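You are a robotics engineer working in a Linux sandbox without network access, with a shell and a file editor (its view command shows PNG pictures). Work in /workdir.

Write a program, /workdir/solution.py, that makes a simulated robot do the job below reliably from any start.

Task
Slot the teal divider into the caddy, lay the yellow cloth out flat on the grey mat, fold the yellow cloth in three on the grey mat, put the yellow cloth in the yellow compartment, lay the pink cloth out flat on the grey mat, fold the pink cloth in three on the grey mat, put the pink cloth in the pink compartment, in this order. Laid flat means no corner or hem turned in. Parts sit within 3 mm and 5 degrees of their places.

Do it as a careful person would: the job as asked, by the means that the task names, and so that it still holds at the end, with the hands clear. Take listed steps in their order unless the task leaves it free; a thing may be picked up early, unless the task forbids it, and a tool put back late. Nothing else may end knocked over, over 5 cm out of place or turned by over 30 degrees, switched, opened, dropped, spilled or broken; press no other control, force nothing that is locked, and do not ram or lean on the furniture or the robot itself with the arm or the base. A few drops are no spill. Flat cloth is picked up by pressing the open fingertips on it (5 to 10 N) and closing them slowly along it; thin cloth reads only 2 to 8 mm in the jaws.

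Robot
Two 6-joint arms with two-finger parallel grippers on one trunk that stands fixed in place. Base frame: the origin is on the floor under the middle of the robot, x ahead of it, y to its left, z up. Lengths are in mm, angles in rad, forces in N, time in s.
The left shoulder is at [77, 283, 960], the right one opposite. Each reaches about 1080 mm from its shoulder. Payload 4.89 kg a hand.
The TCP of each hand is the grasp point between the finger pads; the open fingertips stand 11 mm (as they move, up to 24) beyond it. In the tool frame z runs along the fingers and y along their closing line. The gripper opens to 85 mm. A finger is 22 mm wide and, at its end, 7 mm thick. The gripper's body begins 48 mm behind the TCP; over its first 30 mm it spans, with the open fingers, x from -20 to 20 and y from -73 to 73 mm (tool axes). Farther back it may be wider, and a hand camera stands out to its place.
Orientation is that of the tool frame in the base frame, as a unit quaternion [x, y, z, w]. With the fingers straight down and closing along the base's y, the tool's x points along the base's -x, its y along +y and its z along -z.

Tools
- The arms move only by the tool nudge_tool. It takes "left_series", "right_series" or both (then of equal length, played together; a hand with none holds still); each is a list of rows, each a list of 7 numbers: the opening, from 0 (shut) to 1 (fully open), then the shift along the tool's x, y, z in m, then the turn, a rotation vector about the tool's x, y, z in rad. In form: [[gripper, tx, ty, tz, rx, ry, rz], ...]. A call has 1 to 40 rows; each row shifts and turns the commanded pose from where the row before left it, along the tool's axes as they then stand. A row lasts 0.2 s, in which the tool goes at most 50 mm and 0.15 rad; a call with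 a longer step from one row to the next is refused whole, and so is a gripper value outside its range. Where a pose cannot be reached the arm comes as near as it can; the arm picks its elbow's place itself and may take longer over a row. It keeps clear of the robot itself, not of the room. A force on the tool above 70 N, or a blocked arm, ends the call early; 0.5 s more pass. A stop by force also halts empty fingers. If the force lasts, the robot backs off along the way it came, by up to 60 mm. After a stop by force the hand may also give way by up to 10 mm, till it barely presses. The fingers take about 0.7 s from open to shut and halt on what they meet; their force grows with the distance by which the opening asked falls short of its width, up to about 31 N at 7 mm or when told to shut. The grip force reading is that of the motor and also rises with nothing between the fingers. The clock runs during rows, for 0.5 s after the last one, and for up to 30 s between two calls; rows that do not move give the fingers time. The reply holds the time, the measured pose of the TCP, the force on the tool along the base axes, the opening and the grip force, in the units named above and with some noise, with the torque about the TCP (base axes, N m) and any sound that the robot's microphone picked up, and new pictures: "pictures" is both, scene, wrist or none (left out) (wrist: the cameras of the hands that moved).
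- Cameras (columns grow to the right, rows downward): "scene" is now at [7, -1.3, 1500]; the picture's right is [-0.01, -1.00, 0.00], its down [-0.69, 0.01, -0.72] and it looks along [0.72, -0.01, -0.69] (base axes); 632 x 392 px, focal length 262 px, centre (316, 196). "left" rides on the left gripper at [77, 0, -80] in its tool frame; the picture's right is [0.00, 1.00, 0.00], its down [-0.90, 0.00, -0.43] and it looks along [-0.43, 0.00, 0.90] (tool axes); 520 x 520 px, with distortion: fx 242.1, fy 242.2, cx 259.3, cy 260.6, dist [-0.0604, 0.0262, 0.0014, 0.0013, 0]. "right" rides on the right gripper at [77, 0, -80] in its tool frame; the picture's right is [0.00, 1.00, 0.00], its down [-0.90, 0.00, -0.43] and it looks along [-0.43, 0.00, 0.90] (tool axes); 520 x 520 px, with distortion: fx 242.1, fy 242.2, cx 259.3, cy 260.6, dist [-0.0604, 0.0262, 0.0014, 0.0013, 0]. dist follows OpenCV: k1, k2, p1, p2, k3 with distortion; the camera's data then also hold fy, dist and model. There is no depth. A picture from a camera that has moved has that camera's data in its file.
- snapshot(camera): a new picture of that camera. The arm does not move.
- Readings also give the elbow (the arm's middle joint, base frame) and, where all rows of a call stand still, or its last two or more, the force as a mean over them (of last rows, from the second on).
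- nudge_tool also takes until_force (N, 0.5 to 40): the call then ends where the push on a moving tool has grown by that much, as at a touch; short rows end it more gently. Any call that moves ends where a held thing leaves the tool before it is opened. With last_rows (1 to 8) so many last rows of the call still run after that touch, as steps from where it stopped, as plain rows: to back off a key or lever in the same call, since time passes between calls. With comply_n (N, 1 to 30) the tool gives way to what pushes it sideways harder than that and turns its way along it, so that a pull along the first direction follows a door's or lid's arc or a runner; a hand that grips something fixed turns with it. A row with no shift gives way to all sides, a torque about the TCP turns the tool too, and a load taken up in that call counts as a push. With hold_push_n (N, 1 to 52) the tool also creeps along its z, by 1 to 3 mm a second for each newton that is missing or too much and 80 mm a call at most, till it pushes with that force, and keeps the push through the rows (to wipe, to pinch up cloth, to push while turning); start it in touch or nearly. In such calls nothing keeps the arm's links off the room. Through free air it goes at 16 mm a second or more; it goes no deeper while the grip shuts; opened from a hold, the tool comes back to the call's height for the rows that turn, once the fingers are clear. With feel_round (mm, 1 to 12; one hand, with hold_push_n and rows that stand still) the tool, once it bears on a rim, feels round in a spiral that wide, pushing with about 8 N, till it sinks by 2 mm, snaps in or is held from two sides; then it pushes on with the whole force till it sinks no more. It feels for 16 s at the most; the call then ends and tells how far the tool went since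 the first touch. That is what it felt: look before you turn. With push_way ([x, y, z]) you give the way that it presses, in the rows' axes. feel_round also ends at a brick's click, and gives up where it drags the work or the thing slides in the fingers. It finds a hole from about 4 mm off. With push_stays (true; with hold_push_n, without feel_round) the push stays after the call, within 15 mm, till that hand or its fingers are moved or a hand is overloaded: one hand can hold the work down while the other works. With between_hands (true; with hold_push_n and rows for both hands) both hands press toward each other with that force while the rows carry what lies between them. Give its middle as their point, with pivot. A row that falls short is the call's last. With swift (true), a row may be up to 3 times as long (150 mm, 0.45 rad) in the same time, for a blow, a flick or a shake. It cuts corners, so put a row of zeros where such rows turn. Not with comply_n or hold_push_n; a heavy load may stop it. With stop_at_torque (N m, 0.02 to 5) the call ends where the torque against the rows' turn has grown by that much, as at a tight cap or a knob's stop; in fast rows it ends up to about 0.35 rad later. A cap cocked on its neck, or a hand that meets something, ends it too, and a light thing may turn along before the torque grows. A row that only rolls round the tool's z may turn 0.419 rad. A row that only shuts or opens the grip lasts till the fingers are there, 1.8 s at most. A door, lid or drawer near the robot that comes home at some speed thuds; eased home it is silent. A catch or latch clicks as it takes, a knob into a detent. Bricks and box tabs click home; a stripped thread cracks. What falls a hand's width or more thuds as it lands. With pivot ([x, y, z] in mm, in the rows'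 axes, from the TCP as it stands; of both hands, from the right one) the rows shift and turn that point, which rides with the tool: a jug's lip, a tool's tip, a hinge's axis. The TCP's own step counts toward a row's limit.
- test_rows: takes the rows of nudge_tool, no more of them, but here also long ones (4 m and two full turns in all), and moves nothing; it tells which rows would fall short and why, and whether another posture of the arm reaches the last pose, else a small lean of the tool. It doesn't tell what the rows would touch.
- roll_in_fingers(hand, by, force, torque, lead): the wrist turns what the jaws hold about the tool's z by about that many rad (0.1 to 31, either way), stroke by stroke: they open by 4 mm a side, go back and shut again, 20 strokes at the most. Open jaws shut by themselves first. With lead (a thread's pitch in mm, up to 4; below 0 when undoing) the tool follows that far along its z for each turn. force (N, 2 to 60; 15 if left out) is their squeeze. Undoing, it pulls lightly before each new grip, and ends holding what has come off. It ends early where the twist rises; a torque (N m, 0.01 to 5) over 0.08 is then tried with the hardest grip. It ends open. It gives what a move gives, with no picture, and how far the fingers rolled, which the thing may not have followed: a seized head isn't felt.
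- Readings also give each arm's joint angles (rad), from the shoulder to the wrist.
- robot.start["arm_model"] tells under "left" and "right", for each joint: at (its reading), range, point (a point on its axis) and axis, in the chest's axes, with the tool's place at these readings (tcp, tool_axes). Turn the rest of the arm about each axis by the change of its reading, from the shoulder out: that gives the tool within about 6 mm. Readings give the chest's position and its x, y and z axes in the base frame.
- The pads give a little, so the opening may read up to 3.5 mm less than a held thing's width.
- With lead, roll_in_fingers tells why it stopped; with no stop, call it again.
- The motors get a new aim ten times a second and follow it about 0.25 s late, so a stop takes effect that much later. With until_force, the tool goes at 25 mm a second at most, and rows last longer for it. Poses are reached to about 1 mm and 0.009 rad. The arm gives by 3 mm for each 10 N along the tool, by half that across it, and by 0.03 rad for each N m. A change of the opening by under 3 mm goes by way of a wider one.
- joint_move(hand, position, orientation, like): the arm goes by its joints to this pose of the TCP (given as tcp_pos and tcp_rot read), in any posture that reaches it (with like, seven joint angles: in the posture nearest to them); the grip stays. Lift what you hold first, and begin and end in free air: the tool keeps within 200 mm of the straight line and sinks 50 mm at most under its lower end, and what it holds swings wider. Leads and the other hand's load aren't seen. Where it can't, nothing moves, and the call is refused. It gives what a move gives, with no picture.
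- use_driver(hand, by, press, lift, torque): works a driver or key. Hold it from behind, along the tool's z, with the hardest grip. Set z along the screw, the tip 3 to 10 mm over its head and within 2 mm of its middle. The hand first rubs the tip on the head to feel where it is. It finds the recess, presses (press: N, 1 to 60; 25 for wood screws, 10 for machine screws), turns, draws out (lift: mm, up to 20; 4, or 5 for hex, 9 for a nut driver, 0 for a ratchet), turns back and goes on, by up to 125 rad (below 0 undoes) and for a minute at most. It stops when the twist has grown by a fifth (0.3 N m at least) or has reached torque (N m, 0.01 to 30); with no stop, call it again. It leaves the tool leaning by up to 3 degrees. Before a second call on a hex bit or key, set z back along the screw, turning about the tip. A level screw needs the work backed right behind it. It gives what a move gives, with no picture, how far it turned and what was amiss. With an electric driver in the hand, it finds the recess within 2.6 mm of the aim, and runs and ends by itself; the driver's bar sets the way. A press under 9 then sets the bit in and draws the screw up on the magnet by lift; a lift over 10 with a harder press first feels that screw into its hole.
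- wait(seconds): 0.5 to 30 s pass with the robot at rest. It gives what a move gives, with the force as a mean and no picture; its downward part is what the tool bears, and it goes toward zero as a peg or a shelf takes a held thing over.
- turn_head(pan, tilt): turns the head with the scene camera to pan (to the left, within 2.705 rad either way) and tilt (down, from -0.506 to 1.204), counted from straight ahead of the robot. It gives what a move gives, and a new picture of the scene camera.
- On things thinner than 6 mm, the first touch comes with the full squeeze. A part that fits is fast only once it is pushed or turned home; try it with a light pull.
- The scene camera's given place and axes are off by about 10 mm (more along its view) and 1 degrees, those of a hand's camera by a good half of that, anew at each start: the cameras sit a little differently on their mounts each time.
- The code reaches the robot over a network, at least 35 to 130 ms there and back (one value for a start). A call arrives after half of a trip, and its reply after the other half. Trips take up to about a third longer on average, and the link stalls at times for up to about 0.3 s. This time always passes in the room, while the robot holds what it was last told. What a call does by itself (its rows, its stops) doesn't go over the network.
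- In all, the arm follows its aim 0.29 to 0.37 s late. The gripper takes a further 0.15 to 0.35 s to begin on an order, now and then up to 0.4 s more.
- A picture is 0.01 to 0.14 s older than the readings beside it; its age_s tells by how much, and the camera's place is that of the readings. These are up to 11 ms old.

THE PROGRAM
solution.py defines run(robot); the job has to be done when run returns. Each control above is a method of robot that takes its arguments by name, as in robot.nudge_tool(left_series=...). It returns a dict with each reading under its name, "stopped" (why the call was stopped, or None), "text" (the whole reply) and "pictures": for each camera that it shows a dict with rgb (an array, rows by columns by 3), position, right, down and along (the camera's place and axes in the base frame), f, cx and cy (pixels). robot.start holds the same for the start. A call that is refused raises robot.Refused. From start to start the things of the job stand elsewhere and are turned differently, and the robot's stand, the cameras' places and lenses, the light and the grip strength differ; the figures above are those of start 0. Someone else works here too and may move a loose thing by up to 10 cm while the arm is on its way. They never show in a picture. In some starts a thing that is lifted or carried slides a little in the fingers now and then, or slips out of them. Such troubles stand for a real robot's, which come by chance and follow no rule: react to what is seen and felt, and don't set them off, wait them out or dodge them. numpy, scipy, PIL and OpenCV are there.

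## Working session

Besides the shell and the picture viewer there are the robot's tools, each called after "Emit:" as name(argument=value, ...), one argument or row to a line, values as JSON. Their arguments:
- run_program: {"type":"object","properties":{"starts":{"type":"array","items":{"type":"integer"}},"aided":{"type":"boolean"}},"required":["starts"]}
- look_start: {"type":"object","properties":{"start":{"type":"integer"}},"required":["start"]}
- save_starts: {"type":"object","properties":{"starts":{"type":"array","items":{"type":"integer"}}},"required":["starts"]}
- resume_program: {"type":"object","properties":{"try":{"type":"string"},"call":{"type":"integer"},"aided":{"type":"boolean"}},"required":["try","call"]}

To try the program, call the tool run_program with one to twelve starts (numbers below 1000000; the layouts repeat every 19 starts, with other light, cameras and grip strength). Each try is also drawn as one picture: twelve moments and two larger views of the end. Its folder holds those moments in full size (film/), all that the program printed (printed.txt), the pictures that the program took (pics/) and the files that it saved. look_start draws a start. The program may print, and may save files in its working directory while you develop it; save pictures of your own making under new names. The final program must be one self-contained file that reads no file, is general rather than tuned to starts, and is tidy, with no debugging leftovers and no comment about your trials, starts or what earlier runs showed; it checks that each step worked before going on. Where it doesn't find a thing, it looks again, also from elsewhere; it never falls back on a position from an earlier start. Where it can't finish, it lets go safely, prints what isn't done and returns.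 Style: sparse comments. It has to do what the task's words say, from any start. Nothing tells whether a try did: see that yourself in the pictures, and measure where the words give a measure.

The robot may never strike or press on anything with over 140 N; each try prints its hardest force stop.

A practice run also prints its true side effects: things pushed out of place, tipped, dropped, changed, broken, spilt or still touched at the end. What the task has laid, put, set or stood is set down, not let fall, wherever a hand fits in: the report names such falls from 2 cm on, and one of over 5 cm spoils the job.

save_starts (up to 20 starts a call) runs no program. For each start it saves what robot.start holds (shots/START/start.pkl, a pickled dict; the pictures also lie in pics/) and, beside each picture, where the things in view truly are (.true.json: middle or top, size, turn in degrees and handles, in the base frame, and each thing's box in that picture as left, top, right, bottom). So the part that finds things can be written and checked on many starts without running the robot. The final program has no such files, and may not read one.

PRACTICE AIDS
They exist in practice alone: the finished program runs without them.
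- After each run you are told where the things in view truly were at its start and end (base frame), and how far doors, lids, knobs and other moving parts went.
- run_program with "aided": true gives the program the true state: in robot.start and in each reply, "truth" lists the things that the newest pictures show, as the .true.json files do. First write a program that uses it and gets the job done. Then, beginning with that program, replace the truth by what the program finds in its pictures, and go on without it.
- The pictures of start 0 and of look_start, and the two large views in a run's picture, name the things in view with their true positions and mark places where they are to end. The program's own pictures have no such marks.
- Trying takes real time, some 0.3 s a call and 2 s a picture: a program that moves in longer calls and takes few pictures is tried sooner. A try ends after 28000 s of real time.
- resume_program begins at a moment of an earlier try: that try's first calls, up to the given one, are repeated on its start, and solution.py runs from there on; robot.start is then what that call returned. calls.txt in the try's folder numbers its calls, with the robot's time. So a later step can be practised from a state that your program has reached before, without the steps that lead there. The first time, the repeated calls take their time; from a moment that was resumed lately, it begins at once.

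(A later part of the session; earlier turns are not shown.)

View /workdir/v/seq.png

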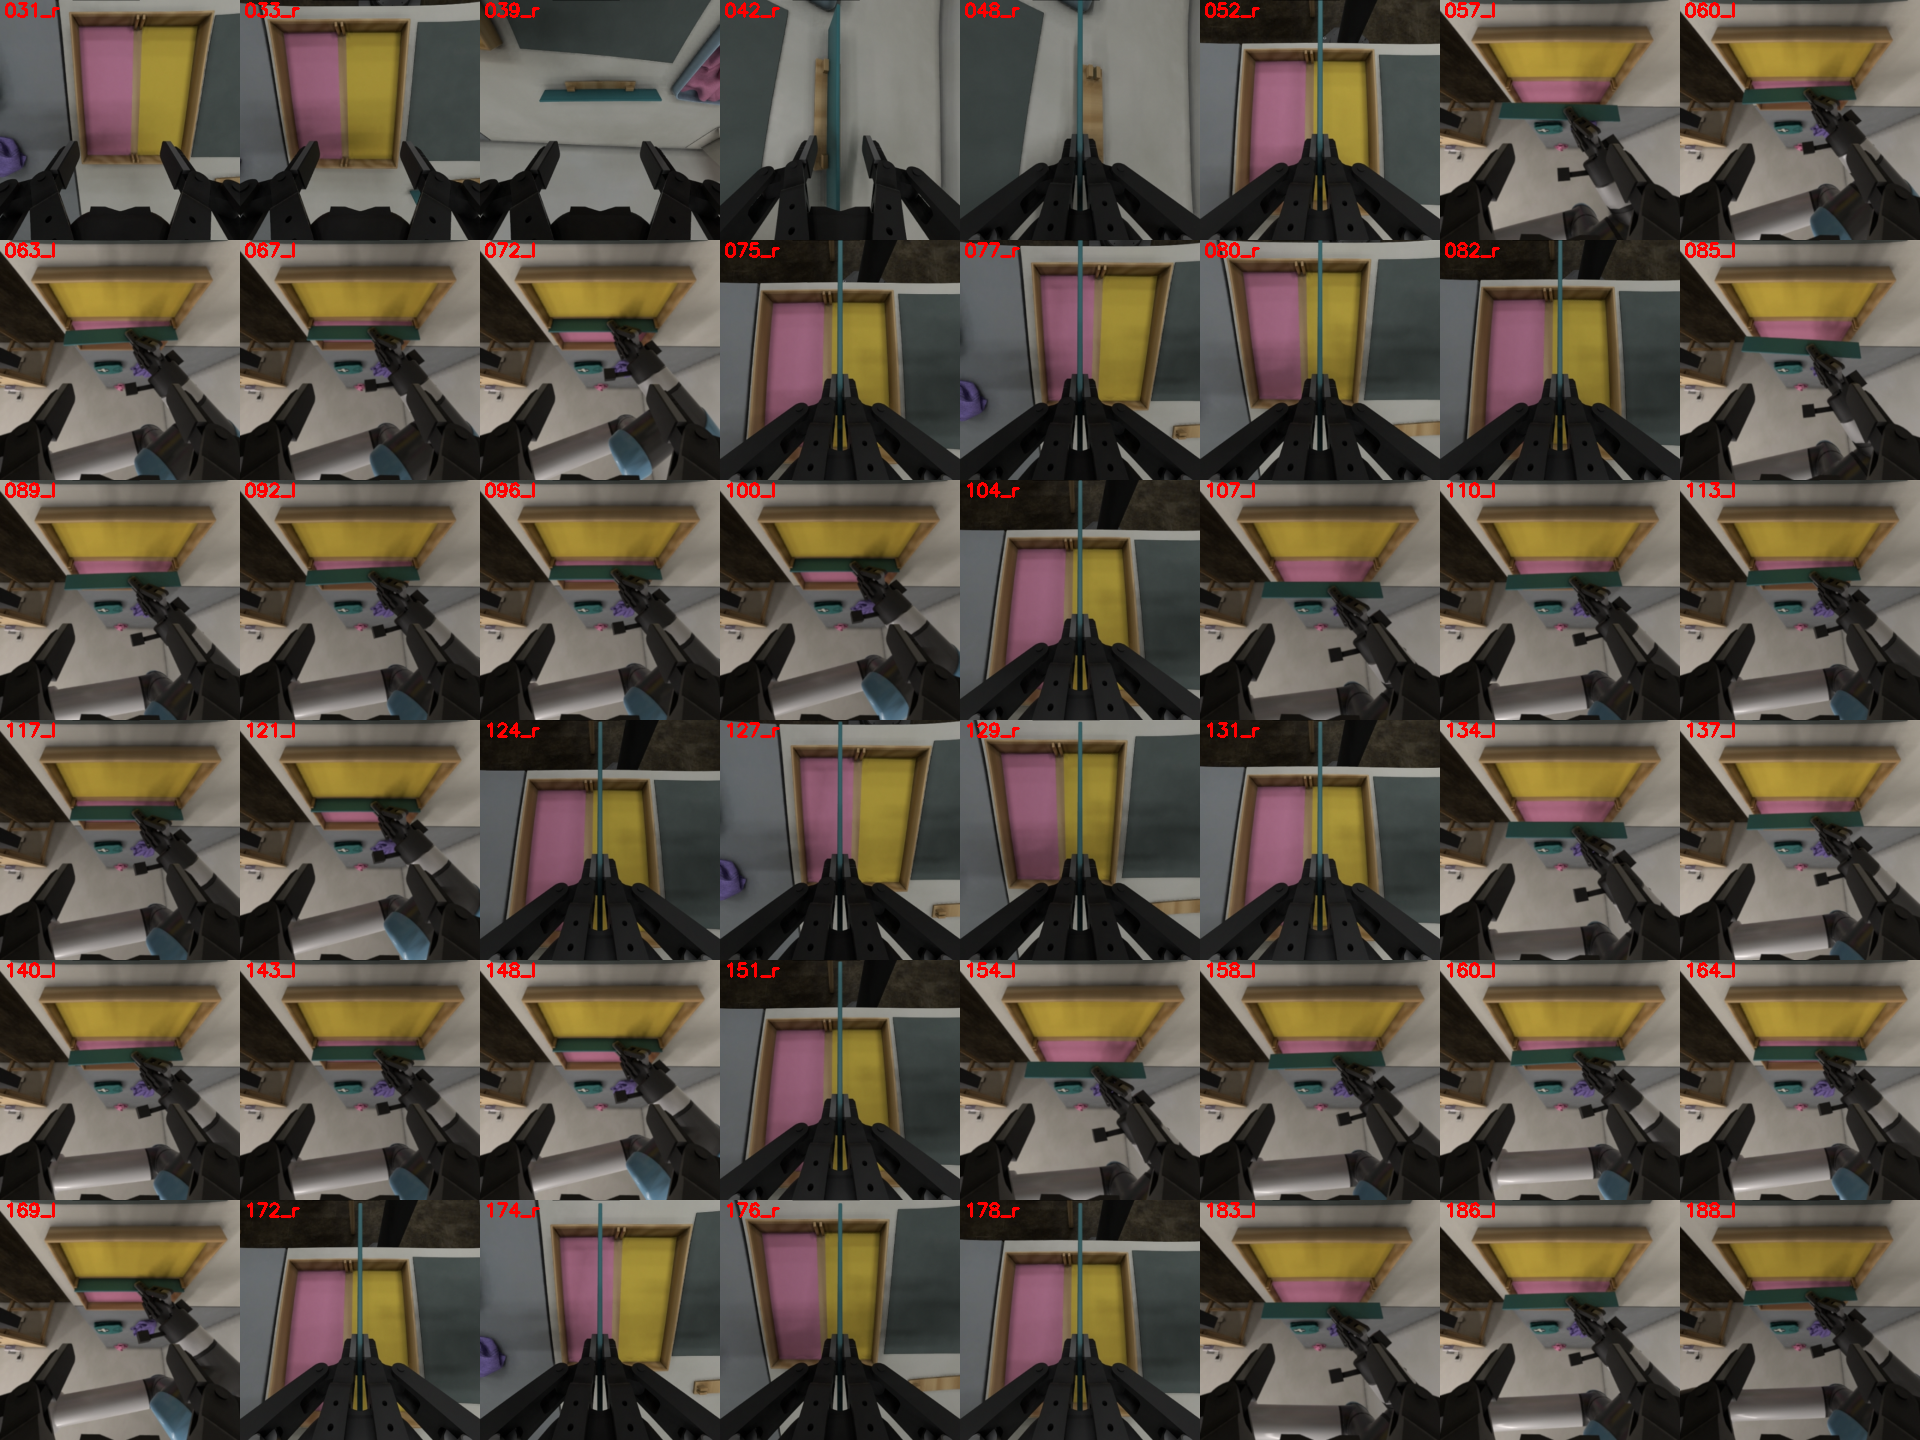

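```bash
cd /workdir; md5sum solution.py dev/final_057.py; ls runs | tail -15
```

```text
a57962a60fedb0f1f704d82aeb312712  solution.py
a57962a60fedb0f1f704d82aeb312712  dev/final_057.py
054_start602696
055_start602696
056_start602696
057_start309396
057_start316420
057_start387487
057_start430656
057_start470791
057_start493320
057_start585112
057_start633485
057_start784410
057_start80515
057_start834312
057_start883966
```

```bash
cd /workdir; python3 dev/verify.py 057 309396 834312 633485 585112 387487 316420 493320 430656 470791 883966 784410; ls -la v/check*.png
```

```text
309396: yellow ..ooF flat 255 folded 83 | pink oooF flat 254 folded 81 |
316420: yellow .oF...ooF flat 250 folded 85 | pink .ooF flat 252 folded 81 |
387487: yellow ..ooF flat 257 folded 85 | pink oooF flat 259 folded 87 |
430656: yellow ....F flat 246 folded 86 | pink ...F flat 247 folded 82 |
470791: yellow ..ooF flat 252 folded 88 | pink .ooF..oooF flat 255 folded 89 |
493320: yellow ooooF flat 258 folded 91 | pink oooF flat 258 folded 87 |
585112: yellow ..ooF flat 253 folded 87 | pink oF flat 251 folded 87 |
633485: yellow .oF flat 250 folded 86 | pink ..oF flat 250 folded 85 |
784410: yellow ....oooF flat 251 folded 85 | pink .ooF flat 253 folded 87 |
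834312: yellow ooooF flat 259 folded 83 | pink oooF flat 259 folded 83 |
883966: yellow ooooF flat 269 folded 93 | pink oooF flat 268 folded 87 |
-rw-r--r-- 1 agent agent 3306248 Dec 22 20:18 v/check0.png
-rw-r--r-- 1 agent agent 3366734 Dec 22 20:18 v/check1.png
-rw-r--r-- 1 agent agent 2597012 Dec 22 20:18 v/check2.png
```

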